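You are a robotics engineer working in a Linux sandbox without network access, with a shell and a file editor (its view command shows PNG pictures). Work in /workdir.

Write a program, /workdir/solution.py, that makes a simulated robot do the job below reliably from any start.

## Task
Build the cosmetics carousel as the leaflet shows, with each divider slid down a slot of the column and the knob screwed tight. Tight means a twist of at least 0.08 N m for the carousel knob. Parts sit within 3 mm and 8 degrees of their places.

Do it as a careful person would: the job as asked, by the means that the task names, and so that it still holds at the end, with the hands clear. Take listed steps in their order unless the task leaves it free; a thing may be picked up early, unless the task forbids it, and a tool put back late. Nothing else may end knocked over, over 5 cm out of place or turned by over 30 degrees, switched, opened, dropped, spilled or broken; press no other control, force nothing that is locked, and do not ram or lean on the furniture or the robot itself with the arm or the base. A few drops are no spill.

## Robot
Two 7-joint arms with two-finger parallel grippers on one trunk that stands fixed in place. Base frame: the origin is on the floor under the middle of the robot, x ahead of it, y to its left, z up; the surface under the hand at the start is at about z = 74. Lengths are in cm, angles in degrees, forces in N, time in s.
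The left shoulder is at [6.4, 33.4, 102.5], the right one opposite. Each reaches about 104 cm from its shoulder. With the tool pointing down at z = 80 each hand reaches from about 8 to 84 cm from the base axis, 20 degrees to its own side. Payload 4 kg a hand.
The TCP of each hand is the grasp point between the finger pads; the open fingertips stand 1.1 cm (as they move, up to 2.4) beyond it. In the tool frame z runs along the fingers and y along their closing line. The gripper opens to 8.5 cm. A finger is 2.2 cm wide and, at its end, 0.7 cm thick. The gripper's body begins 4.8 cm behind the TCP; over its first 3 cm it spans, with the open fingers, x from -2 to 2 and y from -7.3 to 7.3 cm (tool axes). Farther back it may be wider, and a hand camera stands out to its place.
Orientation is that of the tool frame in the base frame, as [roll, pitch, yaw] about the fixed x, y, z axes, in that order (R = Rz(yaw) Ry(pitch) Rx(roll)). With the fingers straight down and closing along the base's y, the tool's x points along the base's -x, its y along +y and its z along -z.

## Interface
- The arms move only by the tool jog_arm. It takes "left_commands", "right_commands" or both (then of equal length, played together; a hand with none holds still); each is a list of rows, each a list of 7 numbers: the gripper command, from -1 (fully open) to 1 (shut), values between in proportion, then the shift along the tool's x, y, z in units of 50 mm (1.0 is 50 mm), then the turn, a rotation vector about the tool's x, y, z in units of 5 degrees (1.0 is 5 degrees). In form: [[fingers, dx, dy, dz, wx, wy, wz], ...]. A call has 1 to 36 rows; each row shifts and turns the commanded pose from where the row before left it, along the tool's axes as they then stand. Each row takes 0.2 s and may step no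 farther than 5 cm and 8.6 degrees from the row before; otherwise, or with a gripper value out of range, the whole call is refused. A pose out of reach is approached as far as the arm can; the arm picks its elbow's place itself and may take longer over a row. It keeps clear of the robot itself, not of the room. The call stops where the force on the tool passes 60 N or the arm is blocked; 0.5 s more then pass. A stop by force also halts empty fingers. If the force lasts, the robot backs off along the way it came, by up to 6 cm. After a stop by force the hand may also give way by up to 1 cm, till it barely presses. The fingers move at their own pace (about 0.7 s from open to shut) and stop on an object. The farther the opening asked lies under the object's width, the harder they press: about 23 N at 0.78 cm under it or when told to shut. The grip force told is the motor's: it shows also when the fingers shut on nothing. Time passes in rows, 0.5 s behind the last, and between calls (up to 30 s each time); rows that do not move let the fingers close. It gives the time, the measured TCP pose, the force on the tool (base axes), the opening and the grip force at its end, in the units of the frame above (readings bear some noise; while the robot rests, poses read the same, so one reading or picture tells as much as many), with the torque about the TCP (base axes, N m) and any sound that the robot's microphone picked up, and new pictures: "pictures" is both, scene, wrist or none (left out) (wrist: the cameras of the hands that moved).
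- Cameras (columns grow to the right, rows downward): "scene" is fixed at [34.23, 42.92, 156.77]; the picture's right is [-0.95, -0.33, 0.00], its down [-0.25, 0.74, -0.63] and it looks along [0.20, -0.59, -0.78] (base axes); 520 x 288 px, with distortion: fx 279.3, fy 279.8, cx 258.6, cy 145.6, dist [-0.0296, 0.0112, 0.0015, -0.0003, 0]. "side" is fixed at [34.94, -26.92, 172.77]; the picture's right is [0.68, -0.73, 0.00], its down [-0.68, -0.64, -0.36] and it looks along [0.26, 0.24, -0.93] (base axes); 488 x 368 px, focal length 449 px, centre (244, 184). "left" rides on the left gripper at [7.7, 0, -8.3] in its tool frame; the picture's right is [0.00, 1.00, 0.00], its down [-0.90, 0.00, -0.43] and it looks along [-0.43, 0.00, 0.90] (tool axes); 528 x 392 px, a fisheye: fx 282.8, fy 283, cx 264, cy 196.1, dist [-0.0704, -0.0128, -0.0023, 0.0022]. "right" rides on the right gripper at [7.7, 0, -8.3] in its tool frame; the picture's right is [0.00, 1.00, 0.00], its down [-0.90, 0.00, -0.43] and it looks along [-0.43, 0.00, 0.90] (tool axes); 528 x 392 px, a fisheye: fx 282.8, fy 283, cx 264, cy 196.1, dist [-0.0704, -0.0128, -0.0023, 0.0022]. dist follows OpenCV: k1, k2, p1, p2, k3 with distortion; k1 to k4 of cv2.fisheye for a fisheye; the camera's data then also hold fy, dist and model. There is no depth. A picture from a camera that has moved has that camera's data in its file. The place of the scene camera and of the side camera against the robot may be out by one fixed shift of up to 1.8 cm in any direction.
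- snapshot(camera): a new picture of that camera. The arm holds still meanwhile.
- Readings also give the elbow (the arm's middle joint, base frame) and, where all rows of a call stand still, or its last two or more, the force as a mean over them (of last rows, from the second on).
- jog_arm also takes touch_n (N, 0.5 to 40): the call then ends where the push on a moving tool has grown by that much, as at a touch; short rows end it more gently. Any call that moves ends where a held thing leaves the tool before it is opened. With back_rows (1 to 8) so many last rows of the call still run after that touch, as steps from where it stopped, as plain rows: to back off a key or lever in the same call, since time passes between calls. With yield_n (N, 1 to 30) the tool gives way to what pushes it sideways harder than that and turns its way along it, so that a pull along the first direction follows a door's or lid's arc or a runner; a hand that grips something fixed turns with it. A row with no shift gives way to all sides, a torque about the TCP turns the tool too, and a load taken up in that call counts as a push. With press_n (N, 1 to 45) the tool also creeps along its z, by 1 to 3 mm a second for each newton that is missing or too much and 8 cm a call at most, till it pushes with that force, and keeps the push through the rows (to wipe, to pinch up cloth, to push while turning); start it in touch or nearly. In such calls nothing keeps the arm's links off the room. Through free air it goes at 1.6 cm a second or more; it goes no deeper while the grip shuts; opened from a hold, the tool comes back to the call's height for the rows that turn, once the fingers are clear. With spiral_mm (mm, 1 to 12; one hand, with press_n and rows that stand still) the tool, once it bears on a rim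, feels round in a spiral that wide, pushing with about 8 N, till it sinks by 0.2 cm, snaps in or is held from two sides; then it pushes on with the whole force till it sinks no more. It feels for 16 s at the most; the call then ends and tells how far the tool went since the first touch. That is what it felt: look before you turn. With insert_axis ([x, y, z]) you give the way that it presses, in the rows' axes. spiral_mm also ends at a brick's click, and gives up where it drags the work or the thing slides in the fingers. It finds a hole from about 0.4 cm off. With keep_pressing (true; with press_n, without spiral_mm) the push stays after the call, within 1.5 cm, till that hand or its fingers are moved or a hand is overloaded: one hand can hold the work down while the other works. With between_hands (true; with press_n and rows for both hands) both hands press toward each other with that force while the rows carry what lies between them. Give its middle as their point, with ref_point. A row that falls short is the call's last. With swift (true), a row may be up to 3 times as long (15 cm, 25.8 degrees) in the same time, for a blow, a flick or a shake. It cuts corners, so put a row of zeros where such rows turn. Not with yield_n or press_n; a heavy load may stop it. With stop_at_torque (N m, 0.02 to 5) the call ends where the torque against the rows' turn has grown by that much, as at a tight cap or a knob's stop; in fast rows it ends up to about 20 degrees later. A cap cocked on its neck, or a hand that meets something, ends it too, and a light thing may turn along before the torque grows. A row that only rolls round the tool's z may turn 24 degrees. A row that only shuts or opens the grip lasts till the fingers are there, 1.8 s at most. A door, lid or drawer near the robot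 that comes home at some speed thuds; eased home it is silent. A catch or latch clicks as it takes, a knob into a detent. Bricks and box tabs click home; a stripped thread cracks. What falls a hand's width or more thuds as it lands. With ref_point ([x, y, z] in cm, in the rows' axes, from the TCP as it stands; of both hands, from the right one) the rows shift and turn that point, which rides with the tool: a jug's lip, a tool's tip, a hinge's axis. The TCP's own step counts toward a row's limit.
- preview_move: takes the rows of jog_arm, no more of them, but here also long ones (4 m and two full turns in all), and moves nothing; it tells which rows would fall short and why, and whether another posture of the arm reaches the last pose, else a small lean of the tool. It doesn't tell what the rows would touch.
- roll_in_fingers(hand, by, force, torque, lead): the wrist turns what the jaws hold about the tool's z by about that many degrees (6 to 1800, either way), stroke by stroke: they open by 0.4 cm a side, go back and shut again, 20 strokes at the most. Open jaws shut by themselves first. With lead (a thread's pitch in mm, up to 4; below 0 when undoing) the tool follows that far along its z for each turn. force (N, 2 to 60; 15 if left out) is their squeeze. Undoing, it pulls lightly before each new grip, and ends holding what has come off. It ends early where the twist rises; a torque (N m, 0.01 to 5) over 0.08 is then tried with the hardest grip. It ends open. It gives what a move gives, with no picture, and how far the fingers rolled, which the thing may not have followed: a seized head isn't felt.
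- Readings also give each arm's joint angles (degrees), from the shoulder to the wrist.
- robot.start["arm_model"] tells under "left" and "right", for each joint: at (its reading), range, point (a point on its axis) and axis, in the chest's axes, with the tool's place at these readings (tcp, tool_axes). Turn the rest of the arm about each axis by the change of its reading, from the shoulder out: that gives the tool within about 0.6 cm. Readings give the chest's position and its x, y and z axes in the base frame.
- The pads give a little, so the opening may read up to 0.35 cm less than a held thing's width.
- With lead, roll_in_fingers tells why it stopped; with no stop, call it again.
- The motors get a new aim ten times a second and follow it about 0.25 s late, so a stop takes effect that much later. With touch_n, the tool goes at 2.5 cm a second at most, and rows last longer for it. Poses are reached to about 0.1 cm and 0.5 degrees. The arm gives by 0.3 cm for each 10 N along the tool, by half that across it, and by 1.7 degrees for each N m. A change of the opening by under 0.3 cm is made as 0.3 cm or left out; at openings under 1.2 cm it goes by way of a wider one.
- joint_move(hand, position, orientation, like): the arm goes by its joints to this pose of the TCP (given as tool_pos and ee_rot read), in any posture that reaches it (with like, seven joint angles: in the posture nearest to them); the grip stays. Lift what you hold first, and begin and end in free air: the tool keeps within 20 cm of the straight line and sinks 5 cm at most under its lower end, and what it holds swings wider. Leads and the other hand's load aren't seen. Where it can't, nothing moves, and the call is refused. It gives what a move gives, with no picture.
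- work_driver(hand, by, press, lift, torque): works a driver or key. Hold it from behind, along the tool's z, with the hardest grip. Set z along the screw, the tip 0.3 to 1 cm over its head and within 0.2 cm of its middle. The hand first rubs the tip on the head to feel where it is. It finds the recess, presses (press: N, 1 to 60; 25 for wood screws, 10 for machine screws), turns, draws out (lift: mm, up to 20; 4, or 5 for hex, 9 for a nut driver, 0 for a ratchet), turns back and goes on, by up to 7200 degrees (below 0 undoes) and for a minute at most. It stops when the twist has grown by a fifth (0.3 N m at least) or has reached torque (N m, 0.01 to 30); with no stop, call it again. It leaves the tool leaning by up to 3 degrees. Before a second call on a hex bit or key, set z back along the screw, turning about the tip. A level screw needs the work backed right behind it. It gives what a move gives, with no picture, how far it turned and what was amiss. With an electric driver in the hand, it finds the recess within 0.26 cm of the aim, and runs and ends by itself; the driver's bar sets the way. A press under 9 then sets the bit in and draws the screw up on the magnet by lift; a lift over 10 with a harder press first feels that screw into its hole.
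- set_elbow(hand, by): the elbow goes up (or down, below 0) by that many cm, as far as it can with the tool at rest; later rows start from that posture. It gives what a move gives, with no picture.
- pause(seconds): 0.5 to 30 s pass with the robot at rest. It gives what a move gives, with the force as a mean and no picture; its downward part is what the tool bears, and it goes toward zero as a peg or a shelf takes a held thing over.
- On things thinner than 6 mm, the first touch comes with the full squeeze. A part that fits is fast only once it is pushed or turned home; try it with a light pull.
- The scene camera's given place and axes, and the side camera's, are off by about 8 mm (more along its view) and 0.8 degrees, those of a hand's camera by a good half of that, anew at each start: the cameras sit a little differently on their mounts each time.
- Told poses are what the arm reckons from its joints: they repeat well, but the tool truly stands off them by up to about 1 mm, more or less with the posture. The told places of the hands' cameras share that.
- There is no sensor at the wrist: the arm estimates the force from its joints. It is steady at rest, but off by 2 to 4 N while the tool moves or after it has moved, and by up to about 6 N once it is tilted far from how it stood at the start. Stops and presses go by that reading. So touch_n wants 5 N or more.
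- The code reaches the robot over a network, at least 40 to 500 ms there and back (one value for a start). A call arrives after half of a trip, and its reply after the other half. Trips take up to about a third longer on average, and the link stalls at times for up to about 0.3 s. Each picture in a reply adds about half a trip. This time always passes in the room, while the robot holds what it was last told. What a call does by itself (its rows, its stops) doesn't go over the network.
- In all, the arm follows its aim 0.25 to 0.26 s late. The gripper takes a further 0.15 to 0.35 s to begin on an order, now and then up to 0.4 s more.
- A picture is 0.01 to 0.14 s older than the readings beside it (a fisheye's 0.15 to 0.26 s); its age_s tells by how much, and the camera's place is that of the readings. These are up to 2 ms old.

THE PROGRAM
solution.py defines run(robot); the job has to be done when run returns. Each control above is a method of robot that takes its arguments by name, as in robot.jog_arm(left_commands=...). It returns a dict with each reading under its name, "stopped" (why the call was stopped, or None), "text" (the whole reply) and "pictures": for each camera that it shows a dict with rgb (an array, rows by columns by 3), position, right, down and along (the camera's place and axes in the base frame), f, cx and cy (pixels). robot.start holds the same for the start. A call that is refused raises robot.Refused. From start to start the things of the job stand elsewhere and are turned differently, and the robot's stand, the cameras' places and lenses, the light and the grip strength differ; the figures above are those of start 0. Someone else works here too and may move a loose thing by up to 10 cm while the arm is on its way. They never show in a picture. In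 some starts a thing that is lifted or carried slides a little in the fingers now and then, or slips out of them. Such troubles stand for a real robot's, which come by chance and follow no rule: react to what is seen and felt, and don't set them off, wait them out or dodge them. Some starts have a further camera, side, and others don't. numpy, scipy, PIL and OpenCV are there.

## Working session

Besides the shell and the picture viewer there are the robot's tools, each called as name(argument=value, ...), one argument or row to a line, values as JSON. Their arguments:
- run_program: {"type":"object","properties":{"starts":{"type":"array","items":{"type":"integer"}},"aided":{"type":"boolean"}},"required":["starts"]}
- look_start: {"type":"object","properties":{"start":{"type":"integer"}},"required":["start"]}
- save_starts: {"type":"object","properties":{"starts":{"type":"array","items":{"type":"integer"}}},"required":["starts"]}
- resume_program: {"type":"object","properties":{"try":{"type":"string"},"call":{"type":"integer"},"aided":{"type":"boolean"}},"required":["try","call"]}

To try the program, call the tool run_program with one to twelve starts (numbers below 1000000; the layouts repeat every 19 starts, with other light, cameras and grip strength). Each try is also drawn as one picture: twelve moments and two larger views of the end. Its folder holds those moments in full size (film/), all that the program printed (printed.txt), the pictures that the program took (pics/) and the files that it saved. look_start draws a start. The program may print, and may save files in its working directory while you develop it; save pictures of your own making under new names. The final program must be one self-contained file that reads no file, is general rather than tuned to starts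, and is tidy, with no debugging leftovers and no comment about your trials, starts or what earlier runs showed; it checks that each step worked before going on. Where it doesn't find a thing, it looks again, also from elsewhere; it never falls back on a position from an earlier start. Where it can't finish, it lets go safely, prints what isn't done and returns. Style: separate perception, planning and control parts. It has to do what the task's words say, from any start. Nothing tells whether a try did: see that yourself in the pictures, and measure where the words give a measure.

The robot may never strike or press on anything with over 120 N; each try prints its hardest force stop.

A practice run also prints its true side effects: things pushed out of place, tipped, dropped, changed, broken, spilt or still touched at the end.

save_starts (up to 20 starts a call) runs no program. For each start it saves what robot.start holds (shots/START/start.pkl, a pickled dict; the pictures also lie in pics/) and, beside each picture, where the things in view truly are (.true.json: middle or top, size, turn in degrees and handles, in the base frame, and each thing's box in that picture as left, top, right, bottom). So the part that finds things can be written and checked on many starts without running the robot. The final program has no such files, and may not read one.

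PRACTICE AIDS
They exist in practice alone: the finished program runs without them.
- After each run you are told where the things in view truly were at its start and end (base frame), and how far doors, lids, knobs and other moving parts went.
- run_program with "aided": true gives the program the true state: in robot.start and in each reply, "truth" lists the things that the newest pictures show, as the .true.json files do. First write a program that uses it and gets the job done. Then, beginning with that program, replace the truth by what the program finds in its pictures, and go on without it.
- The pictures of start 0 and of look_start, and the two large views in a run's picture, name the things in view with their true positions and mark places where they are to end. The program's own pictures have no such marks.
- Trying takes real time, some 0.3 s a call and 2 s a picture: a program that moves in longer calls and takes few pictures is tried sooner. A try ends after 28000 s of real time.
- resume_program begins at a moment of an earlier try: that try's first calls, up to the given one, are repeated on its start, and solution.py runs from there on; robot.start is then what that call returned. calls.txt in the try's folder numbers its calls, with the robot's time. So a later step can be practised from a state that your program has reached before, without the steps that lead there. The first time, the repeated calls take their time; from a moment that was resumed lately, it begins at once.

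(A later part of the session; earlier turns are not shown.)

```bash
cd /workdir; cat src/24_search.py src/26_scene.py
```

```text
# ==================================================================================================
# Perception: finding things
# ==================================================================================================

# The ways in which each shape may rest: a tilt about its x, and the headings to try with it.
RESTS = {
    FOOT: [(0, [0])],
    BEARING: [(0, [0])],
    WASHER: [(0, [0])],
    LARGE_DISH: [(0, [0])],
    SMALL_DISH: [(0, [0])],
    COLUMN: [(0, range(0, 90, 15)), (90, range(0, 180, 15))]
    + [(tilt, range(0, 360, 20)) for tilt in (25, 45, 65)],
    DIVIDER: [(0, range(0, 360, 15)), (90, range(0, 360, 15))],
    KNOB: [(0, [0]), (180, [0]), (73, range(0, 360, 30)), (90, range(15, 360, 30))],
    BOARD: [(0, range(-24, 25, 4))],
    LEAFLET: [(90, range(-24, 25, 4))],
}
# Turns after which a shape looks nearly the same.
TWINS = {DIVIDER: [np.eye(4), pose(rotation=spin(180))]}
LIKELY, SURE = 0.15, 0.4
JITTER = np.vstack([np.zeros(6), np.random.default_rng(1).normal(size=(160, 6))])


@functools.lru_cache(maxsize=None)
def halo(shape, gap):
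    """Points that hover about the gap off a shape's surface."""
    cloud = np.random.default_rng(2).uniform(-1, 1, (30000, 3)) * (shape.half + 1.5 * gap)
    return cloud[np.abs(shape.distance(cloud) - gap) < 0.35 * gap][:1000]


class Volume:
    """A block of space in cells, less what the scenery takes, and where each view shows them."""

    def __init__(self, views, low, high, cell, scenery=()):
        self.views, self.low, self.cell = views, np.asarray(low, float), cell
        axes = [np.arange(a, b, cell) for a, b in zip(low, high)]
        self.points = grid(*axes).reshape(*map(len, axes), 3)
        self.pixels = [view.project(self.points).astype(np.float32) for view in views]
        self.free = np.all([thing.distance(self.points) > 0 for thing in scenery], axis=0)

    def tally(self, colour, explained=()):
        """For each cell: how many views show it in the colour, and how many show it at all."""
        coloured, shown = 0, 0
        for view, pixels in zip(self.views, self.pixels):
            mask = view.clear().copy()
            for thing in explained:
                cv2.fillConvexPoly(mask, cv2.convexHull(view.project(thing.skin()).astype(np.int32)), 0)
            both = lookup(np.dstack([mask * view.likeness(colour), mask]), pixels)
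            coloured, shown = coloured + both[..., 0], shown + both[..., 1]
        return coloured, shown

    def match(self, share, offsets):
        """The mean share at offsets (level ones, and heights), for each place of the floor plan."""
        cells = np.round((offsets - [0, 0, self.low[2]]) / self.cell).astype(int)
        cells = cells[(cells[:, 2] >= 0) & (cells[:, 2] < share.shape[0])]
        total = np.zeros(share.shape[1:], np.float32)
        for x, y, z in cells:
            to, of = (tuple(slice(max(s * d, 0), max(n + min(s * d, 0), 0)) for d, n in zip((x, y), total.shape))
                      for s in (-1, 1))
            total[to] += share[z][of]
        return total / max(len(cells), 1)

    def guesses(self, shape, levels, others, count):
        """The likeliest poses of a shape by colour alone, resting on one of the levels."""
        coloured, shown = self.tally(shape.colour, [o for o in others if o.shape.colour == shape.colour])
        share = np.ascontiguousarray((self.free * coloured / (shown + 1.0)).transpose(2, 0, 1))
        found = []
        for tilt, headings in RESTS[shape]:
            for angle, level in itertools.product(headings, levels):
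                rotation = spin(angle) @ turn([tilt, 0, 0])
                skin = shape.skin @ rotation.T
                lift = (level - skin[:, 2].min()) * UP
                outer = halo(shape, 1.6) @ rotation.T
                outer = outer[outer[:, 2] < skin[:, 2].max()]
                top = self.points[0, 0, -1, 2]
                inner, outer = (thinned(p[(p[:, 2] < top) & (p[:, 2] >= level)], 120)
                                for p in (skin + lift, outer + lift))
                score = self.match(share, inner) - (1.2 if shape.radius < 15 else 0.6) * self.match(share, outer)
                peaks = np.argwhere((score == ndimage.maximum_filter(score, 5)) & (score > 0.3 * score.max()))
                found += [(score[i, j], tilt, pose(self.points[i, j, 0] * [1, 1, 0] + lift, rotation))
                          for i, j in peaks if score[i, j] > 0.03]
        found.sort(key=lambda guess: -guess[0])
        kept = []
        for score, tilt, place in found:
            same = [p for t, p in kept if t == tilt]
            alike = [p for p in same if level_gap(p, place) < 2.5]
            if score > 0.4 * found[0][0] and len(same) < count and len(alike) < 3 and all(
                    np.linalg.norm(turn_vector(p[:3, :3].T @ place[:3, :3])) > 22 for p in alike):
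                kept.append((tilt, place))
        return [place for _, place in kept]


def best_views(thing, views, others, count):
    """Those of the views that show a thing best."""
    points = thinned(thing.skin(), 60)
    worth = [lookup(view.clear(), view.project(points)).mean() ** 2 * view.scale(thing.position)
             * (1 - any(other.hides(thing.position[None], view.eye)[0] for other in others) * 0.7)
             for view in views]
    return [views[i] for i in np.argsort(worth)[::-1][:count] if worth[i] > 0.3 * max(worth)]


def scan(thing, views, doubt, others=()):
    """Moves a thing to the pose near by whose edges the views bear out best, from coarse to fine.
    Returns it with the mean evidence of its edges."""
    edges = [(view, np.hstack(thing.visible_edges(view, others, 260))) for view in views]
    place, way = thing.pose, max(doubt[:3])
    for size in (1.0, 0.6, 0.35, 0.2):
        steps = JITTER * doubt * size
        places = np.tile(place, (len(steps), 1, 1))
        places[:, :3, 3] += steps[:, :3]
        places[:, :3, :3] = Rotation.from_rotvec(steps[:, 3:], degrees=True).as_matrix() @ place[:3, :3]
        score = np.zeros(len(steps))
        for view, marks in edges:
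            blur = 2 ** int(np.clip(np.round(np.log2(0.45 * size * way * view.scale(thing.position))), 0, 3))
            if len(marks):
                tangents = marks[:, 3:] @ places[:, :3, :3].transpose(0, 2, 1)
                score += view.evidence(apply(places, marks[:, :3]), tangents, blur).sum(1)
        place = places[score.argmax()]
    return thing.moved(place), score.max() / (sum(len(marks) for _, marks in edges) + 100)


def tint(thing, views, others=()):
    """How much better a thing's colour fills its outline than the surroundings, up to 1."""
    inside, outside = [[0.0]], [[0.0]]
    for view in views:
        likeness = view.likeness(thing.shape.colour)
        points = thinned(thing.skin(), 200)
        inside.append(lookup(likeness, view.project(points[thing.in_sight(view, points, others)])))
        points = apply(thing.pose, halo(thing.shape, 0.5)[:300])
        pixels = view.project(points)
        beside = ~thing.hides(points + 2 * thing.shape.radius * unit(points - view.eye), view.eye, -0.2)
        outside.append(lookup(likeness, pixels[beside & (lookup(view.clear(), pixels) > 0.5)]))
    return float(np.hstack(inside).mean() - 0.6 * np.hstack(outside).mean())


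def rest_doubt(thing):
    """How far a guess by colour may be off."""
    if thing.shape in (BOARD, LEAFLET):
        return np.array([1.2, 1.2, 0.02, 0.02, 0.02, 2])
    slanted = 10 < angle_between(thing.axis, UP) < 80
    tilt = 9 if slanted else 4 if thing.shape in (LARGE_DISH, SMALL_DISH, KNOB) else 1
    return np.array([0.6, 0.6, 0.45, tilt, tilt, 12 if thing.shape is KNOB else 7])


def identify(name, shape, places, views, others):
    """Fits a shape from each of the guessed places; returns the best thing and its score."""
    rough = []
    for place in places:
        thing = Thing(name, shape, place)
        near = [other for other in others if other.distance(thing.position) < 12]
        chosen = best_views(thing, views, near, 4)
        rough.append((*scan(thing, chosen[:3], rest_doubt(thing), near), thing, chosen, near))
    best, best_score = None, 0.0
    for thing, _, guess, chosen, near in sorted(rough, key=lambda entry: -entry[1])[:5]:
        for twin in TWINS.get(shape, [np.eye(4)]):
            start = thing.moved(thing.pose @ twin)
            found, support = fit(start, chosen, rest_doubt(guess), near, prior=guess.pose @ twin)
            score = support * np.sqrt(max(tint(found, chosen, near), 0))
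            if score > best_score and all(o.distance(found.skin()).min() > -0.9 for o in near):
                best, best_score = found, score
    return best, best_score


def pursue(name, shape, places, views, others):
    """Like identify, but a doubtful find is tried again from poses round about it."""
    thing, score = identify(name, shape, places, views, others)
    if thing and score < SURE:
        steps = 2.4 * rest_doubt(thing)[0] * np.array([heading(angle) for angle in range(0, 360, 90)])
        second = identify(name, shape, [shifted(thing.pose, step) for step in steps], views, others)
        return max((thing, score), second, key=lambda find: find[1])
    return thing, score


class Cloth:
    """The room that cloth takes beside the board: from where the views agree on a cloth's colour
    at the table, upward as far as they don't show anything else."""

    def __init__(self, views, board):
        self.low, self.cell = np.array([20.0, -90.0, board.position[2] + 1.0]), 1.5
        volume = Volume(views, self.low, self.low + (94, 180, 46), self.cell)
        (blue, shown), (pink, _) = volume.tally("blue"), volume.tally("pink")
        taken = np.maximum(blue, pink) >= 0.55 * shown - 0.1
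        beside = np.abs((volume.points[:, :, 0] - board.position) @ board.pose[:3, 1]) > BOARD.half[1]
        taken[:, :, 0] = ndimage.binary_opening(taken[:, :, 0] & (shown[:, :, 0] > 1.5) & beside)
        taken = np.logical_and.accumulate(taken, axis=2)
        self.field = (ndimage.distance_transform_edt(~taken) - 0.6) * self.cell if taken.any() else 99.0 + taken

    def distance(self, points):
        cells = np.moveaxis((points - self.low) / self.cell, -1, 0)
        return ndimage.map_coordinates(self.field, cells, order=1, mode="nearest")


class Scene:
    """What is known of the things on the table. A part that is held or lost isn't among them."""

    def __init__(self):
        self.things, self.scenery, self.built = {}, [], []
        self.table, self.survey_views = TABLE_GUESS, []

    def others(self, *names):
        return [thing for thing in self.things.values() if thing.name not in names]

    def distance(self, points, ignore=(), most=4.0):
        """How far points are from the nearest surface, up to a limit."""
        gaps = np.minimum(points[:, 2] - self.table, most)
        for cloth in self.scenery[1:]:
            gaps = np.minimum(gaps, cloth.distance(points))
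        low, high = points.min(0) - most, points.max(0) + most
        for thing in self.others(*ignore):
            if np.linalg.norm(thing.position - np.clip(thing.position, low, high)) < thing.shape.radius:
                local = (points - thing.position) @ thing.pose[:3, :3]
                near = np.flatnonzero(np.all(np.abs(local) < thing.shape.half + most, axis=1))
                gaps[near] = np.minimum(gaps[near], thing.shape.distance(local[near]))
        return gaps

    def floor(self, point, ignore=()):
        """The height of the first surface under a point."""
        heights = np.arange(max(point[2], self.table), self.table - 0.1, -0.05)
        solid = self.distance(point * [1, 1, 0] + heights[:, None] * UP, ignore) <= 0
        return float(heights[solid.argmax()])

    def find_setting(self, views):
        """Finds the board, the leaflet and the cloth. Returns whether the board was seen."""
        volume = Volume(views, (28, -66, self.table + 0.4), (112, 66, self.table + 2), 0.75)
        for name, shape in (("board", BOARD), ("leaflet", LEAFLET)):
            others = self.others(name)
            thing, _ = pursue(name, shape, volume.guesses(shape, [self.table], others, 6), views, others)
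            if thing:
                self.things[name] = thing
        if "board" not in self.things:
            return False
        board = self.things["board"]
        board.pose = pose([*board.position[:2], self.table + BOARD.half[2]], spin(bearing_of(board.pose[:3, 0])))
        self.scenery = [self.things.get("leaflet", board), Cloth(views, board)]
        self.survey_views = views
        return True

    def find_parts(self, names, views):
        """Searches all round the board for parts, the large ones first."""
        volume = self.volume(views, self.things["board"].position - (3, 0, 0), (36, 56), 0.75)
        for name in sorted(names, key=lambda name: -PARTS[name][0].radius + 9 * (name == "column")):
            thing = self.search(name, volume)
            if thing and thing.shape is DIVIDER and not self.built and abs(thing.axis[2]) > 0.98:
                foot = pose(thing.position - (DIVIDER.half[2] - 0.9) * UP, spin(bearing_of(thing.pose[:3, 0])))
                self.things[f"holder of {name}"] = Thing(f"holder of {name}", HOLDER, foot)

    def volume(self, views, middle, half, cell):
        low, high = middle[:2] - half, middle[:2] + half
        top = self.table + 10 + 7 * (len(self.levels(middle, max(half))) > 1)
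        return Volume(views, (*low, self.table + 0.3), (*high, top), cell, self.scenery)

    def levels(self, middle, reach):
        """The heights at which a loose part may rest near a point: the table or board, or a dish."""
        dishes = [self.things[name] for name in ("large dish", "small dish") if name in self.built]
        return [self.table + 0.6] + [dish.position[2] - dish.shape.half[2] + 0.4 for dish in dishes
                                     if np.linalg.norm((dish.position - middle)[:2]) < reach + 8]

    def search(self, name, volume, hints=()):
        """Looks for a part in a volume and notes it if it is there."""
        shape, others = PARTS[name][0], self.others(name)
        middle = volume.points.mean((0, 1, 2))
        levels = self.levels(middle, middle[1] - volume.low[1])
        guesses = volume.guesses(shape, levels, others, 6)
        return self.note(*pursue(name, shape, [*hints, *guesses], volume.views, others))

    def note(self, thing, score):
        if score > LIKELY:
            if angle_between(thing.axis, UP) < 2.5:
                thing.pose[:3, :3] = turn_onto(thing.axis, UP) @ thing.pose[:3, :3]
            self.things[thing.name] = thing
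            return thing
        return None

    def refind(self, name, views):
        """Finds a part anew in close views, where it was or near by. It is forgotten if it's gone."""
        old = self.things.pop(name)
        thing, score = identify(name, old.shape, [old.pose], views, self.others())
        if score > SURE and old.shape is not KNOB:
            return self.note(thing, score)
        return self.search(name, self.volume(views, old.position, (15, 15), 0.5), [old.pose])

    def bare(self, points):
        """From 0 to 1 for points at table height: did the survey show bare table there?"""
        return np.max([lookup(view.clear() * view.likeness("table"), view.project(points))
                       for view in self.survey_views], axis=0)

    def seats(self, name):
        """The poses that a part may take in the carousel."""
        shape, height = PARTS[name]
        middle = at_height(pose(self.things["foot"].position), self.table + height)
        if shape is not DIVIDER:
            return middle @ (SPINS if shape.round else SPINS[::6])
        slots = middle @ pose(rotation=self.things["column"].pose[:3, :3]) @ SPINS[::6] @ pose([-SLOT_RADIUS, 0, 0])
        filled = [self.things[other].pose for other in self.built if other in DIVIDERS]
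        return np.array([slot for slot in slots if all(level_gap(slot, other) > 2 for other in filled)])

    def shift_carousel(self, before, after):
        """Moves all built parts as one of them was seen to have moved, level and about the rod."""
        angle = wrap(bearing_of(after[:3, 0]) - bearing_of(before[:3, 0]), 90)
        motion = pose(after[:3, 3] * [1, 1, 0], spin(angle)) @ pose(before[:3, 3] * [-1, -1, 0])
        for name in self.built:
            self.things[name] = self.things[name].moved(motion @ self.things[name].pose)

    def find_carousel(self, views):
        """Finds the carousel anew by its topmost large part, and returns that part as it is seen."""
        guide = self.things[[name for name in self.built if name in GUIDES][-1]]
        others = self.others(guide.name)
        thing, score = identify(guide.name, guide.shape, [guide.pose], views, others)
        if score < LIKELY or not agrees(thing.pose, guide.pose, 1.0, 0.5, 4):
            low, high = guide.position - (15, 15, guide.shape.half[2]), guide.position + (15, 15, guide.shape.half[2])
            others = self.others(*self.built)
            guesses = Volume(views, low, high, 0.5, self.scenery).guesses(guide.shape, [low[2]], others, 6)
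            thing, score = pursue(guide.name, guide.shape, [g for g in guesses if g[2, 2] > 0.99], views, others)
        if score < LIKELY:
            return None
        self.shift_carousel(guide.pose, thing.pose)
        return thing

    def find_rod_tip(self, views):
        """The middle of the rod's upper end, and its support."""
        foot = self.things["foot"]
        tip = Thing("rod", ROD_TIP, raised(foot.pose, FOOT.half[2] - ROD_TIP.half[2]))
        doubt, others = np.array([0.15, 0.15, 0.12, 0.1, 0.1, 0.1]), self.others("foot")
        tip, support = fit(scan(tip, views, doubt, others)[0], views, doubt, others, prior=tip.pose)
        return tip.position + ROD_TIP.half[2] * tip.axis, support


def agrees(a, b, gap, rise, tilt):
    """Whether two poses of a thing agree in level place, in height and in the line of their axes."""
    upright = abs(a[:3, 2] @ b[:3, 2]) > np.cos(np.radians(tilt))
    return level_gap(a, b) < gap and abs(a[2, 3] - b[2, 3]) < rise and upright


def find_in_hand(held, views, others=()):
    """Fits a held thing, given in the tool's frame. The jaws fix it along their closing line, but
    it may have slid or swung between them. Returns it with its support."""
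    others = [other.moved(inverse(views[-1].tool) @ other.pose) for other in others]
    views = [view.in_tool_frame() for view in views]
    doubt = np.array([0.3, 0.04, 0.3, 0.7, 3.0, 0.7])

    def refined(thing):
        for reach in (5, 3):
            thing, support = fit(thing, views, doubt, others, reach)
        return thing, support

    best, support = refined(held)
    slides = grid(spread(1.2, 0.15), [0], np.arange(-0.9, 3.4, 0.15))
    rough = []
    for angle in spread(30, 3):
        swung = held.moved(pose(PADS, turn(angle * Y)) @ pose(-PADS) @ held.pose)
        places, score = shifted(np.tile(swung.pose, (len(slides), 1, 1)), slides), 0
        points, tangents = swung.moved(raised(swung.pose, 1)).visible_edges(views[-1], others, 400)
        for view in views:
            score = score + view.evidence(apply(places, points), tangents @ swung.pose[:3, :3].T, 2).sum(1)
        rough.append((score.max() / (len(points) + 30), places[score.argmax()]))
    for _, place in sorted(rough, key=lambda entry: -entry[0])[:4]:
        other, backing = refined(held.moved(place))
        if backing > support + 0.03:
            best, support = other, backing
    return best, support
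```

```bash
cd /workdir; cat src/30_reach.py src/32_plan.py
```

```text
# ==================================================================================================
# Planning
# ==================================================================================================


class Reach:
    """What one arm can do, reckoned with its elbow up."""

    def __init__(self, side, start):
        joints = np.array(start["arm_model"][side]["point"], float)
        chest = pose(start["chest position"], np.array(start["chest axes"], float).T)
        self.shoulder = apply(chest, joints[1])
        self.upper, self.fore = (np.linalg.norm(joints[i + 2] - joints[i]) for i in (1, 3))

    def to_wrist(self, tool):
        return tool[..., :3, 3] - TOOL_LENGTH * tool[..., :3, 2] - self.shoulder

    def azimuth(self, tool):
        return bearing_of(self.to_wrist(tool))

    def posture(self, tool):
        """For tool poses: the reach that is left, and the wrist's bend and twist in degrees."""
        way = self.to_wrist(tool)
        length = np.linalg.norm(way, axis=-1)
        cosine = (self.fore ** 2 + length ** 2 - self.upper ** 2) / (2 * self.fore * length)
        slope = np.arcsin(way[..., 2] / length) - np.arccos(np.clip(cosine, -1, 1))
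        forearm = unit(way * [1, 1, 0]) * np.cos(slope)[..., None] + UP * np.sin(slope)[..., None]
        x, y, z = (np.sum(forearm * tool[..., :3, axis], -1) for axis in range(3))
        return self.upper + self.fore - length, np.degrees(np.arccos(z)), np.degrees(np.arctan2(y, x))

    def strain(self, tool):
        """A cost for tool poses that grows toward the arm's limits and is infinite beyond them."""
        spare, bend, twist = self.posture(tool)
        cost = (np.maximum(5 - spare, 0) ** 2 / 4 + np.maximum(bend - 90, 0) ** 2 / 100
                + np.maximum(30 - bend, 0) ** 2 / 100 + (twist / 130) ** 4)
        within = (spare > 1.0) & (spare < 45) & (bend < 110) & (np.abs(twist) < 158)
        return np.where(within, cost, np.inf)

    def sweep(self, start, azimuth, waypoints, step, turn_step=8.0):
        """The tool poses, one for each row, that lead through the waypoints, easing at each. The
        hand turns the way that keeps its twist in range; azimuth is that of the start, unwrapped."""
        poses, place, angles = [], start[:3, 3], np.r_[azimuth, facing_angles(start[:3, :3])[1:]]
        for waypoint in waypoints:
            goal = facing_angles(waypoint[:3, :3])
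            near = angles[0] if abs(wrap(goal[0] - angles[0])) < 12 else self.azimuth(waypoint)
            goal[0] = near + wrap(goal[0] - near)
            shift, change = waypoint[:3, 3] - place, goal - angles
            rows = max(np.linalg.norm(shift) / step, (np.hypot(*change[:2]) + abs(change[2])) / turn_step)
            shares = np.ones(int(rows) + (2 if rows > 1 else 1))
            shares[[0, -1]] = 0.5
            for share in np.cumsum(shares) / shares.sum():
                poses.append(pose(place + share * shift, facing(*(angles + share * change))))
            place, angles = waypoint[:3, 3], goal
        return poses


# How a shape is pinched, in its own frame: the point between the pads, the closing line, the width
# there, the least height of the finger tips, and from how far over its seat it is let go.
Pinch = collections.namedtuple("Pinch", "anchor axis width floor drop")
# Where a part is to go: its possible poses with a cost for each, how far above them it sets out,
# and whether that is its seat in the carousel.
Goal = collections.namedtuple("Goal", "places costs rise final")
# A grip: the arm, its tool pose, the part's pose in the tool frame, the pinch and the goal it serves.
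Plan = collections.namedtuple("Plan", "arm tool hold pinch goal")

FLIP = pose(rotation=turn([180, 0, 0]))
PINCHES = {
    FOOT: [Pinch((0, 0, 5.2), Y, 0.8, -9, 0.0)],
    BEARING: [Pinch((0, 0, 0), Y, 5.1, -0.55, 0.3)],
    LARGE_DISH: [Pinch((8.33, 0, 0), sign * X, 0.3, -0.5, 0.15) for sign in (1, -1)],
    COLUMN: [Pinch((0, 0, 3.2), Y, 3.6, -9, 0.1), Pinch((0, 0, 1.0), Y, 3.6, -9, 0.2)],
    DIVIDER: [Pinch((0.5, 0, 3.15), sign * Y, 0.4, -9, 0.1) for sign in (1, -1)]
    + [Pinch((0, 0, 3.6), sign * X, 6.8, -9, 4.4) for sign in (1, -1)],
    SMALL_DISH: [Pinch((5.05, 0, 0), sign * X, 0.3, -0.17, 0.15) for sign in (1, -1)],
    WASHER: [Pinch((0, 0, 0), Y, 2.7, -0.4, 0.35)],
    KNOB: [Pinch((0, 0, 0.6), Y, 2.8, -9, 0.25)],
}
# The turns that lay a shape on its side, about the line along which it is then pinched.
LYING = {COLUMN: 90 * Y, KNOB: 90 * Y, DIVIDER: 90 * X}
LEANS = (-45, -36, -25, -12, 0, 12, 24, 35, 45, 55, 63)
PAD_HALF = 1.1


def opening_for(pinch):
    return min(pinch.width + 2.2, OPEN)


def equivalents(thing):
    """The poses of a thing that look alike."""
    if thing.shape.round:
        tipped = spin(bearing_of(thing.axis)) @ turn([0, angle_between(thing.axis, UP), 0])
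        return pose(thing.position, tipped) @ SPINS
    spins = SPINS[::6] if thing.shape is COLUMN else SPINS[:1]
    return thing.pose @ np.concatenate([spins, spins @ FLIP])


def alike(a, b, gap=3.0, angle=25.0):
    """Whether tool poses lie near one another."""
    cosine = (np.sum(a[..., :3, :3] * b[:3, :3], (-1, -2)) - 1) / 2
    return (np.linalg.norm(a[..., :3, 3] - b[:3, 3], axis=-1) < gap) & (cosine > np.cos(np.radians(angle)))


def slant(tools):
    """A cost for tool poses that lean, most of all sideways or with the camera low."""
    x, y, z = np.degrees(np.arcsin(np.clip(np.moveaxis(tools[..., 2, :3], -1, 0), -1, 1)))
    return np.where(x > 0, x / 55, x / 30) ** 2 + (y / 12) ** 2 + np.maximum(z + 25, 0) ** 2 / 30


class Planner:
    """Chooses grips, places and ways that the arms can reach and that keep clear of the scene."""

    def __init__(self, scene, arms):
        self.scene, self.arms, self.failed = scene, arms, []

    def room(self, tool, width, held=None, ignore=()):
        """The least gap that the hand, and what it holds, keep to the scene."""
        points, margins = hand_skin(round(width * 5) / 5)
        gap = (self.scene.distance(apply(tool, points), ignore) - margins).min()
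        if held:
            gap = min(gap, self.scene.distance(apply(tool, held.skin()), ignore).min())
        return float(gap)

    def effort(self, arm, tools, rise):
        """The cost of working at tool poses, and up to some height over them."""
        cost = slant(tools) + (arm.reach.strain(tools) + arm.reach.strain(raised(tools, rise))) / 2
        return cost + sum(3.0 * alike(tools, tool) for tool in self.failed)

    def grasps(self, thing):
        """Yields the pinches of a thing, each with a pose of the thing and tool poses that make it."""
        ground = self.scene.floor(thing.position, [thing.name]) + 0.15
        for place, pinch in itertools.product(equivalents(thing), PINCHES[thing.shape]):
            closing, anchor = place[:3, :3] @ pinch.axis, apply(place, np.array(pinch.anchor, float))
            if abs(closing[2]) > 0.6:
                continue
            down = unit(closing[2] * closing - UP)
            upright = np.column_stack([np.cross(closing, down), closing, down])
            floor = max(ground, anchor[2] + pinch.floor - pinch.anchor[2])
            tools = []
            for lean in LEANS:
                rotation = upright @ turn([0, lean, 0])
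                lowest = anchor[2] - np.abs(rotation[2]) @ (PAD_HALF, pinch.width / 2 + 0.72, PAD_HALF)
                focus = anchor + max(floor - lowest, 0) / down[2] * down
                tools.append(pose(focus - (finger_tip(pinch.width) - PAD_HALF) * rotation[:, 2], rotation))
            yield pinch, place, np.array(tools)

    def ends(self, arm, hold, pinch, goal):
        """The tool poses that put a held thing at a goal's places, and their costs."""
        drop = pinch.drop if goal.final else min(pinch.drop, 0.25)
        tools = raised(goal.places @ inverse(hold), drop)
        return tools, self.effort(arm, tools, goal.rise) + goal.costs + drop

    def best_end(self, name, pinch, tools, costs):
        """Index and cost of the cheapest end pose at which the hand has room to hold and to let go."""
        for index in np.argsort(costs)[:12]:
            widths = (pinch.width, opening_for(pinch))
            if costs[index] < np.inf and all(self.room(tools[index], w, ignore=[name]) > -0.1 for w in widths):
                return index, costs[index]
        return None, np.inf

    def crowding(self, name, tool, pinch):
        """A cost for the lack of room round a grasp; infinite where the hand would touch."""
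        opening = opening_for(pinch)
        if self.room(tool, opening) < -0.03 or self.room(tool, pinch.width, ignore=[name]) < -0.03:
            return np.inf
        least = min(self.room(raised(tool, rise), opening) for rise in (0.6, 2.5, 5))
        return 6 * max(0.6 - least, 0) if least > 0 else np.inf

    def transfer(self, thing, goal, limit, earlier=None):
        """The best way to pick a thing up so that the same grip also sets it at the goal, or None
        if all cost more than the limit. An earlier plan is kept unless another is clearly better."""
        options = []
        for (pinch, place, tools), arm in itertools.product(self.grasps(thing), self.arms):
            costs = 0.5 * self.effort(arm, tools, 6) + 0.005 * level_gap(arm.pose, place)
            if earlier and arm is earlier.arm:
                costs -= alike(tools, earlier.tool)
            for tool, cost in zip(tools[costs < limit], costs[costs < limit]):
                hold = inverse(tool) @ place
                if thing.shape is KNOB and goal.final and angle_between(-hold[:3, 2], UP) > 3:
                    continue
                ends = self.ends(arm, hold, pinch, goal)
                options.append((cost + ends[1].min(), cost, Plan(arm, tool, hold, pinch, goal), ends))
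        best, least = None, limit
        for bound, cost, plan, ends in sorted(options, key=lambda option: option[0]):
            if bound >= least:
                break
            cost += self.crowding(thing.name, plan.tool, plan.pinch)
            if cost < least:
                cost += self.best_end(thing.name, plan.pinch, *ends)[1]
                best, least = (plan, cost) if cost < least else (best, least)
        return best

    def free_spot(self, name, wish, radius):
        """The place on the bare table in front of the board, near the wished one, with room round it."""
        front = self.scene.things["board"].position[0] - BOARD.half[0]
        spots = grid(np.arange(front - 18, front - 3, 1.5), spread(42, 1.5), [self.scene.table])
        costs = 0.1 * np.linalg.norm(spots[:, :2] - wish, axis=1)
        for thing in self.scene.others(name):
            gaps = thing.distance(spots + min(thing.position[2] - self.scene.table, 3) * UP)
            costs += np.maximum(radius - 5 * (thing.shape is BOARD) - gaps, 0) ** 2 / 8
        for offset in (np.zeros(3), *(0.5 * radius * heading(angle) for angle in range(0, 360, 60))):
            costs += 1 - self.scene.bare(spots + offset)
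        return spots[costs.argmin()]

    def free_places(self, name, height):
        """Poses of any heading over the free table: in the middle for the foot, else to either side."""
        shape = PARTS[name][0]
        wishes = [((46, 0), 15)] if shape is FOOT else [((54, y), shape.half[0] + 10) for y in (-24, 24)]
        return np.concatenate([pose(self.free_spot(name, *wish) + height * UP) @ SPINS for wish in wishes])

    def detour(self, name, places):
        """A cost for carrying a part far, the farther the more."""
        thing = self.scene.things.get(name)
        return 0.01 * np.linalg.norm(places[:, :3, 3] - thing.position, axis=1) if thing else 0.0

    def standing(self, name):
        """The goal of setting a part upright on the free table."""
        places = self.free_places(name, PARTS[name][0].half[2])
        return Goal(places, self.detour(name, places), 4.0, False)

    def lying(self, name):
        """The goal of laying a part on the free table, turned so that it can be stood up from there."""
        shape = PARTS[name][0]
        tipped = [pose(rotation=turn(sign * LYING[shape])) for sign in (1, -1)]
        spots = self.free_places(name, np.abs(tipped[0][2, :3]) @ shape.half)
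        places, costs = np.concatenate([spots @ tip for tip in tipped]), []
        for place in places:
            ways = bearing_of(-place[:3, 2]) + np.array([0] if shape is KNOB else [0, 180])
            tools = np.array([pose(place[:3, 3] + 2 * UP, facing(way + back, lean))
                              for way in ways for back, lean in ((0, 55), (180, -36))])
            efforts = np.min([self.effort(arm, tools, 6) for arm in self.arms], axis=0)
            costs.append(min([20.0] + [effort for tool, effort in zip(tools, efforts)
                                       if effort < 20 and self.room(tool, 5, ignore=[name]) > 0]))
        return Goal(places, np.array(costs) + self.detour(name, places), 4.0, False)

    def seated(self, name):
        """The goal of setting a part in its seat, from over the rod's tip or the column's top."""
        shape, height = PARTS[name]
        entry = PARTS["column"][1] + COLUMN.half[2] if shape is DIVIDER else 2 * FOOT.half[2]
        return Goal(self.scene.seats(name), 0.0, entry - height + shape.half[2], True)

    def next_move(self, name, earlier=None, regrips=0):
        """Plans a part's way to its seat; if no grip serves well for that, to a better rest. The
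        more often the part was set down already, the more awkward a grip is accepted."""
        thing = self.scene.things[name]
        goals = [self.seated] * (name != "foot") + [self.standing] * (name not in DIVIDERS)
        goals = [functools.lru_cache(goal) for goal in goals + [self.lying] * (thing.shape in LYING)]
        usual = 6 + 3 * regrips + 5 * (name in DIVIDERS)
        for limit, goal in itertools.product((usual, usual + 5, 40), goals):
            plan = self.transfer(thing, goal(name), limit, earlier)
            if plan:
                return plan
        return None

    def peeks(self, arm, tool):
        """Two tool poses over a given one from which to look at what lies under the hand."""
        inward = unit((arm.reach.shoulder - tool[:3, 3]) * [1, 1, 0])
        across = unit(tool[:3, 1] * [1, 1, 0]) * (1 if tool[:3, 1] @ inward > 0 else -1)
        for rise, shift in ((11, 5 * across), (11, -5 * across), (11, 4 * across + 4 * inward), (8, 4 * inward)):
            high = shifted(raised(tool, rise), shift)
            if arm.reach.strain(high) < 8 and self.room(high, arm.opening) > 1:
                return [high, raised(tool, 5)]
        return [raised(tool, 7), raised(tool, 4.5)]

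    def overlook(self, point):
        """An arm and a tool pose that show the table round a point from above, or None."""
        tools = np.array([pose([*(point - back * heading(azimuth))[:2], self.scene.table + height], facing(azimuth, lean))
                          for azimuth in range(-90, 91, 30) for height in (21, 26)
                          for lean, back in ((0, 0), (20, 6), (35, 13))])
        costs = [(cost, index, arm) for arm in self.arms for index, cost in enumerate(self.effort(arm, tools, 0))]
        for cost, index, arm in sorted(costs, key=lambda entry: entry[0]):
            if cost < 10 and self.room(tools[index], OPEN) > 2:
                return arm, tools[index]
        return None

    def sights(self, arm, tool, points):
        """Two tool poses, level with a given one, from which the camera sees points past the hand
        and its load, from different sides; the one nearer to the given pose comes last."""
        view = arm.camera.foresee(tool, arm.width).holding(arm.held)
        shifts = grid(spread(15, 1.5), spread(15, 1.5), [0])
        seeming = (points - shifts[:, None]).reshape(-1, 3)
        seen = view.in_frame(view.project(seeming), 30) & ~view.behind_hand(seeming, 0.3)
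        rays = points.mean(0) - shifts - view.eye
        tools = shifted(np.tile(tool, (len(shifts), 1, 1)), shifts)
        costs = (30 * (1 - seen.reshape(len(shifts), -1).mean(1)) + np.linalg.norm(rays, axis=1)
                 + 0.5 * np.linalg.norm(shifts, axis=1) + arm.reach.strain(tools))
        chosen = []
        for index in np.argsort(costs)[:200]:
            apart = all(angle_between(rays[index], rays[other]) > 22 for other in chosen)
            if len(chosen) < 2 and apart and self.room(tools[index], arm.width, arm.held) > 0.5:
                chosen.append(index)
        return list(tools[chosen[::-1]]) or [tool]

    def ways(self, arm, goal):
        """Yields lists of waypoints to a tool pose: straight, then over ever greater heights."""
        def pulled_in(tool):
            inward = unit((arm.reach.shoulder - tool[:3, 3]) * [1, 1, 0])
            choices = [shifted(tool, pull * inward) for pull in (0, 3, 6, 10, 15, -5)]
            return next((choice for choice in choices if arm.reach.strain(choice) < 4), tool)

        yield [goal]
        start = arm.pose
        for rise in (0, 2, 4, 7, 10, 14, 18, 23):
            height = max(start[2, 3], goal[2, 3]) + rise
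            first, last = (pulled_in(at_height(end, height)) for end in (start, goal))
            yield [first, last, goal]
            upright = [pulled_in(pose(end[:3, 3], facing(facing_angles(end[:3, :3])[0]))) for end in (first, last)]
            yield [first, *upright, last, goal]
            middle = (first[:3, 3] + last[:3, 3]) / 2 - arm.reach.shoulder
            easy = pose(arm.reach.shoulder + 48 * unit(middle * [1, 1, 0]), facing(bearing_of(middle)))
            yield [first, at_height(easy, height), last, goal]

    def route(self, arm, goal):
        """Waypoints to a tool pose, in reach and clear of the scene, or None."""
        width = arm.width if arm.held else max(arm.width, arm.opening)
        ends = [(end, self.room(end, width, arm.held)) for end in (arm.pose, goal)]
        best, least = None, 1.5
        for way in self.ways(arm, goal):
            way = [b for a, b in zip([arm.pose, *way], way) if b is goal or not alike(a, b, 0.3, 1)]
            tools = np.array(arm.sweep(way, 2.0, 6.0))
            if np.isinf(arm.reach.strain(tools[2:])).any():
                continue
            lack = 0.0
            for tool in tools:
                wanted = min(2.0, *(gap + 0.15 * level_gap(tool, end) for end, gap in ends))
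                gap = self.room(tool, width, arm.held)
                lack = max(lack, (wanted - gap) * (1 if gap > 0.3 else 5))
                if lack >= least:
                    break
            if lack < 0.15:
                return way
            best, least = (way, lack) if lack < least else (best, least)
        return best
```

```bash
cd /workdir; cat src/40_control.py src/50_job.py
```

```text
# ==================================================================================================
# Control
# ==================================================================================================


TOUCH = 7.0
THREAD_PITCH = 1.25


class Trouble(Exception):
    """A step didn't go as planned; it may be tried again."""


class OutOfReach(Trouble):
    """An arm couldn't take up a pose."""


class BadGrip(Trouble):
    """A part is held in a way that doesn't serve."""


class Link:
    """The robot, and its latest readings."""

    def __init__(self, robot):
        self.robot, self.readings = robot, robot.start

    def call(self, control, **arguments):
        """Runs a control and returns why it was stopped, or None."""
        try:
            self.readings = getattr(self.robot, control)(**arguments)
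        except self.robot.Refused as refusal:
            raise Trouble(f"{control} was refused: {refusal}") from refusal
        return self.readings["stopped"]

    def jog(self, rows, **options):
        """Plays the rows of one or both hands, given by side, in calls of the allowed length."""
        count = max(map(len, rows.values()))
        rows = {side: some + [some[-1][:1] + [0.0] * 6] * (count - len(some)) for side, some in rows.items()}
        for first in range(0, count, 36):
            commands = {f"{side}_commands": some[first:first + 36] for side, some in rows.items()}
            stopped = self.call("jog_arm", **commands, **options)
            if stopped:
                return stopped
        return None


class Arm:
    """One arm with its gripper and its camera."""

    def __init__(self, link, side):
        self.link, self.side = link, side
        self.reach = Reach(side, link.readings)
        self.opening, self.held, self.plan = OPEN, None, None
        self.camera = Camera(link.readings["pictures"][side], self.pose)

    def reading(self, name):
        return self.link.readings[f"{self.side}_{name}"]

    @property
    def pose(self):
        rotation = Rotation.from_euler("xyz", self.reading("ee_rot"), degrees=True)
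        return pose(self.reading("tool_pos"), rotation.as_matrix())

    @property
    def width(self):
        return float(np.clip(self.reading("grip_width"), 0, OPEN))

    @property
    def azimuth(self):
        """The hand's azimuth, unwrapped by the last joint's angle."""
        twist = self.reading("joint angles")[6] * (-1 if self.side == "left" else 1)
        rough = self.reach.azimuth(self.pose) + twist
        return rough + wrap(facing_angles(self.pose[:3, :3])[0] - rough)

    def sweep(self, waypoints, step=4.5, turn_step=8.0):
        return self.reach.sweep(self.pose, self.azimuth, waypoints, step, turn_step)

    def rows(self, poses):
        fingers, rows = 1 - 2 * self.opening / OPEN, []
        for before, after in zip([self.pose, *poses], poses):
            step = inverse(before) @ after
            rows.append([float(v) for v in (fingers, *step[:3, 3] / 5, *turn_vector(step[:3, :3]) / 5)])
        return rows

    def rows_through(self, waypoints, step=4.5):
        """Rows that lead through the waypoints and let the arm come to rest at the last."""
        return self.rows(self.sweep(waypoints, step) + [waypoints[-1]] * 2)

    def move(self, *waypoints, step=4.5, **options):
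        """Moves through the waypoints and returns why the move was stopped, or None."""
        return self.link.jog({self.side: self.rows_through(waypoints, step)}, **options)

    def go(self, *waypoints, step=4.5):
        """Moves through free air, and makes sure that the hand has arrived with its load."""
        stopped = self.move(*waypoints, step=step)
        if self.held and not self.grips():
            raise Trouble(f"the {self.held.name} slipped out of the fingers")
        if stopped:
            raise Trouble(f"a move was stopped: {stopped}")
        if not alike(self.pose, waypoints[-1], 0.6, 3):
            raise OutOfReach(f"the {self.side} arm fell short of a pose")

    def lower(self, goal, step=0.5):
        """Goes down to a pose, or until it touches something. Returns the height that is left."""
        for _ in range(4):
            before = self.pose[2, 3]
            stopped = self.move(goal, step=step, touch_n=TOUCH)
            left = self.pose[2, 3] - goal[2, 3]
            if not stopped or left < 0.2 or before - self.pose[2, 3] < 0.15 or self.bears():
                break
        return left

    def bears(self):
        """Whether the hand presses down on something."""
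        return self.reading("force")[2] > TOUCH - 2

    def grip(self, opening):
        self.opening = opening
        self.link.jog({self.side: self.rows([self.pose])})

    def grips(self):
        """Whether the jaws are as far apart as the planned pinch has it."""
        width = self.plan.pinch.width
        return max(width - 0.45, 0.1) < self.width < width + 0.45

    def feel_for_hole(self):
        """Lets what the hand holds feel its way down into a hole that it has just missed."""
        down = [float(part) for part in -self.pose[2, :3]]
        self.link.jog({self.side: self.rows([self.pose] * 3)}, press_n=8, spiral_mm=3, insert_axis=down)

    def roll(self, angle, torque):
        """Turns what the jaws hold along a thread. Returns whether the twist rose to the torque."""
        stopped = self.link.call("roll_in_fingers", hand=self.side, by=angle, force=15, torque=torque,
                                 lead=float(np.copysign(THREAD_PITCH, angle)))
        if stopped and "torque" not in stopped:
            raise Trouble(f"the turning was stopped: {stopped}")
        return bool(stopped)

    def shot(self):
        return self.link.robot.snapshot(camera=self.side)["pictures"][self.side], self.pose

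    def look(self):
        return self.camera.view(*self.shot(), self.width)


# ==================================================================================================
# The job
# ==================================================================================================

ATTEMPTS = 12
TIGHT = 0.15


class Builder:
    """Builds the carousel part by part, looking before and after each step."""

    def __init__(self, robot):
        self.link = Link(robot)
        self.arms = [Arm(self.link, side) for side in ("left", "right")]
        self.scene = Scene()
        self.planner = Planner(self.scene, self.arms)
        self.last_seen, self.regrips = {}, collections.Counter()

    # ---------------------------------------------------------------------------------- looking

    def shot_pair(self, x, y, apart, z, lean):
        """Brings the open hands to either side of a place, and returns a shot of each."""
        tools = [pose([x, y + sign * apart, z], facing(0, lean)) for sign in (1, -1)]
        self.link.jog({arm.side: arm.rows_through([tool]) for arm, tool in zip(self.arms, tools)})
        return [arm.shot() for arm in self.arms]

    def calibrated_views(self, pairs):
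        views = []
        for arm, shots in zip(self.arms, zip(*pairs)):
            arm.camera.find_mount(shots)
            arm.camera.find_grey(shots[:2])
            views += [arm.camera.view(*shot) for shot in shots]
        return views

    def survey(self):
        """Finds the board from near the robot, then everything else from over the board."""
        pairs, height = [[arm.camera.first_shot for arm in self.arms]], self.scene.table + 27
        for x, apart, lean in ((42, 22, 20), (45, 12, 35), (45, 30, 35)):
            pairs.append(self.shot_pair(x, 0, apart, height, lean))
            if self.scene.find_setting(self.calibrated_views(pairs)):
                break
        else:
            raise Trouble("the parts board isn't to be seen")
        x, y, _ = self.scene.things["board"].position
        pairs.append(self.shot_pair(x - 3, y, 29, height - 1, 22))
        pairs.append(self.shot_pair(x, y, 12, height + 1, 28))
        views = self.calibrated_views(pairs)
        self.scene.find_setting(views)
        self.scene.find_parts(PARTS, views)

    def overview(self, points):
        """Views from over each of the points."""
        views = []
        for arm, tool in filter(None, map(self.planner.overlook, points)):
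            self.employ(arm)
            arm.opening = OPEN
            views.append(self.look_from(arm, tool))
        return views

    def hunt(self, name):
        """Looks for a missing part round where it was last seen, then all over the table."""
        if name in self.last_seen:
            middle = self.last_seen.pop(name)
            views = self.overview([middle + offset for offset in ((0, 9, 0), (-10, 0, 0), (0, -9, 0))])
            if views and self.scene.search(name, self.scene.volume(views, middle, (24, 24), 0.6)):
                return
        board = self.scene.things["board"].position
        self.scene.find_parts([name], self.overview(board + grid((-22, 0), (-32, -11, 11, 32), [0])))
        if name not in self.scene.things:
            raise Trouble(f"the {name} isn't to be found")

    def look_from(self, arm, tool):
        self.travel(arm, tool)
        return arm.look()

    def refind(self, name, views):
        self.last_seen[name] = self.scene.things[name].position
        if not self.scene.refind(name, views):
            raise Trouble(f"the {name} isn't where it was")
        return self.scene.things[name]

    def check_hold(self, arm, views):
        """Sees how the part sits in the hand, and returns how far it is from where it was thought."""
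        before = arm.held
        held, support = find_in_hand(before, views)
        if support > LIKELY:
            arm.held = held
        swing = np.linalg.norm(arm.held.axis - before.axis) * before.shape.half[2]
        return float(np.linalg.norm(arm.held.position - before.position) + max(swing, 0.04 * angle_between(
            arm.held.axis, before.axis)))

    # ----------------------------------------------------------------------------------- moving

    def travel(self, arm, tool):
        try:
            way = self.planner.route(arm, tool)
            if way is None:
                raise OutOfReach(f"there is no free way for the {arm.side} arm")
            arm.go(*way)
        except OutOfReach:
            self.planner.failed.append(tool)
            raise

    def park(self, arm):
        place = pose([32, np.copysign(48, arm.reach.shoulder[1]), self.scene.table + 28], facing(0))
        if level_gap(arm.pose, place) > 3:
            self.travel(arm, place)

    def employ(self, arm):
        """Takes the other arm out of this one's way."""
        self.park(self.arms[arm is self.arms[0]])

    def plan_move(self, name, earlier=None):
        plan = self.planner.next_move(name, earlier, self.regrips[name])
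        if plan is None:
            self.last_seen[name] = self.scene.things.pop(name).position
            raise Trouble(f"there is no room or reach to grip the {name}")
        return plan

    def fetch(self, name):
        """Looks closely at a part, picks it up, and returns the arm that holds it."""
        plan = self.plan_move(name)
        for _ in range(3):
            arm, earlier = plan.arm, plan
            self.employ(arm)
            arm.opening = opening_for(plan.pinch)
            self.refind(name, [self.look_from(arm, tool) for tool in self.planner.peeks(arm, plan.tool)])
            plan = self.plan_move(name, earlier)
            if plan.arm is arm and alike(plan.tool, earlier.tool):
                break
        else:
            arm = plan.arm
            self.employ(arm)
            self.travel(arm, raised(plan.tool, 5))
        arm.plan, arm.opening = plan, opening_for(plan.pinch)
        arm.go(raised(plan.tool, 4), raised(plan.tool, 2), step=2)
        if arm.lower(plan.tool) > 0.35:
            raise Trouble(f"the fingers met something on their way to the {name}")
        arm.grip(0)
        if not arm.grips():
            raise Trouble(f"the fingers missed the {name}")
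        arm.held = self.scene.things.pop(name).moved(plan.hold)
        arm.go(raised(plan.tool, 1.5 if name == "foot" else 3.5), step=1.5)
        return arm

    def choose_end(self, arm, goal):
        """Which of a goal's places to take the held part to, and the tool pose there."""
        tools, costs = self.planner.ends(arm, arm.held.pose, arm.plan.pinch, goal)
        index, _ = self.planner.best_end(arm.held.name, arm.plan.pinch, tools, costs)
        if index is None:
            raise BadGrip(f"the {arm.held.name} can't be put in place as it is held")
        return index, tools[index]

    def release(self, arm, place):
        """Lets go of the part, lifts the hand off it, and returns views of it."""
        self.scene.things[arm.held.name], arm.held = arm.held.moved(place), None
        tool = arm.pose
        arm.grip(opening_for(arm.plan.pinch))
        high, low = self.planner.peeks(arm, tool)
        arm.go(low, step=2)
        return [arm.look(), self.look_from(arm, high)]

    def set_down(self, arm, goal):
        """Puts the held part on the table."""
        name = arm.held.name
        self.check_hold(arm, [self.look_from(arm, raised(self.choose_end(arm, goal)[1], 2.5))])
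        index, end = self.choose_end(arm, goal)
        self.travel(arm, raised(end, 2))
        if arm.lower(end, 0.4) > 0.7:
            raise Trouble(f"something is in the way of the {name}")
        self.regrips[name] += 1
        self.refind(name, self.release(arm, goal.places[index]))

    def aim(self, arm):
        """Sights the held part and its way in. Returns its seat, the tool pose at which to let
        go, and how far above that the part starts to go in."""
        name, scene = arm.held.name, self.scene
        goal = self.planner.seated(name)
        index, end = self.choose_end(arm, goal)
        rise, top = goal.rise - arm.plan.pinch.drop, raised(scene.things["foot"].pose, FOOT.half[2])
        marks = grid([-1.8, 1.8], [-1.8, 1.8], [-2.0]) if name in DIVIDERS else grid([0], [0], [0, -0.6, -1.2])
        sights = self.planner.sights(arm, raised(end, rise + 1.3 + 2.1 * (name in DIVIDERS)), top[:3, 3] + marks)
        views = [self.look_from(arm, tool) for tool in sights]
        self.check_hold(arm, views)
        views = [view.holding(arm.held) for view in views]
        guide = scene.find_carousel(views)
        if guide is None or level_gap(guide.pose, top) > 1.5:
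            raise Trouble("the carousel isn't where it was")
        offset = guide.position - scene.things[guide.name].position
        if name not in DIVIDERS:
            tip, support = scene.find_rod_tip(views)
            offset = tip - scene.things["foot"].position - FOOT.half[2] * UP if support > LIKELY else offset
        seat = scene.seats(name)[index]
        return seat, shifted(raised(seat, arm.plan.pinch.drop), offset) @ inverse(arm.held.pose), rise

    def enter(self, arm, end, rise):
        """Starts the held part onto the rod or into its slot."""
        name, entry = arm.held.name, raised(end, rise)
        arm.go(at_height(entry, max(arm.pose[2, 3], entry[2, 3] + 1)), raised(entry, 0.5), step=2.5)
        depth, needed = (0.9, 0.22) if name == "knob" else (min(rise, 1.2), 0.6)
        left = arm.lower(raised(entry, -depth), 0.25)
        if depth - left < needed and "dish" not in name:
            arm.feel_for_hole()
        if entry[2, 3] - arm.pose[2, 3] < needed or self.check_hold(arm, [arm.look()]) > 0.5:
            raise Trouble(f"the {name} didn't go in")

    def insert(self, arm):
        """Takes the held part to its seat, and sees that it sits there."""
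        name = arm.held.name
        seat, end, rise = self.aim(arm)
        self.enter(arm, end, rise)
        if name == "knob":
            self.tighten(arm, seat)
        elif arm.pose[2, 3] > end[2, 3] + 0.15:
            arm.lower(end)
        thing = self.refind(name, self.release(arm, seat))
        if not agrees(thing.pose, seat, 0.4, 0.35, 6):
            raise Trouble(f"the {name} doesn't sit right")
        self.scene.things[name] = thing.moved(seat)
        self.scene.built.append(name)

    def tighten(self, arm, seat):
        if not any(arm.roll(900, TIGHT) for _ in range(5)):
            raise Trouble("the knob doesn't get tight")

    def advance(self, name):
        """Takes the next step with a part."""
        arm = next((arm for arm in self.arms if arm.held), None)
        if arm is None:
            if name not in self.scene.things:
                self.hunt(name)
            arm = self.fetch(name)
        if arm.plan.goal.final:
            self.insert(arm)
            return
        self.set_down(arm, arm.plan.goal)
        if name == "foot" and self.scene.things[name].axis[2] > 0.99:
            foot = self.scene.things[name]
            foot.pose = at_height(pose(foot.position), self.scene.table + FOOT.half[2])
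            self.scene.built.append(name)

    def regain(self, trouble):
        """After a trouble: notes what has left the hands, and lifts the hands clear."""
        for arm in self.arms:
            if arm.held and not arm.grips():
                self.last_seen[arm.held.name], arm.held = apply(arm.pose, arm.held.position), None
            if arm.held and isinstance(trouble, BadGrip):
                arm.plan = arm.plan._replace(goal=self.planner.standing(arm.held.name))
            if not arm.held and arm.opening == 0:
                arm.grip(opening_for(arm.plan.pinch))
            for _ in range(4):
                if self.planner.room(arm.pose, arm.width, arm.held) > 0.8:
                    break
                arm.move(raised(arm.pose, 3), step=1.5)

    def install(self, name):
        last = None
        for _ in range(ATTEMPTS):
            try:
                self.advance(name)
            except Trouble as trouble:
                last = trouble
                self.regain(trouble)
            if name in self.scene.built:
                return
        raise Trouble(f"gave up on the {name}: {last}")

    def finish(self):
        """Puts down whatever is still held, and takes the hands clear."""
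        for arm in self.arms:
            with contextlib.suppress(Trouble):
                if arm.held:
                    self.set_down(arm, self.planner.standing(arm.held.name))
            with contextlib.suppress(Trouble):
                arm.held = None
                arm.grip(OPEN)
                self.park(arm)


def run(robot):
    builder = Builder(robot)
    try:
        builder.survey()
        for name in PARTS:
            builder.install(name)
    except Trouble as trouble:
        missing = [name for name in PARTS if name not in builder.scene.built]
        print(f"Not done: {', '.join(missing)} ({trouble}).")
    else:
        print("The carousel is built and its knob is tight.")
    builder.finish()
```

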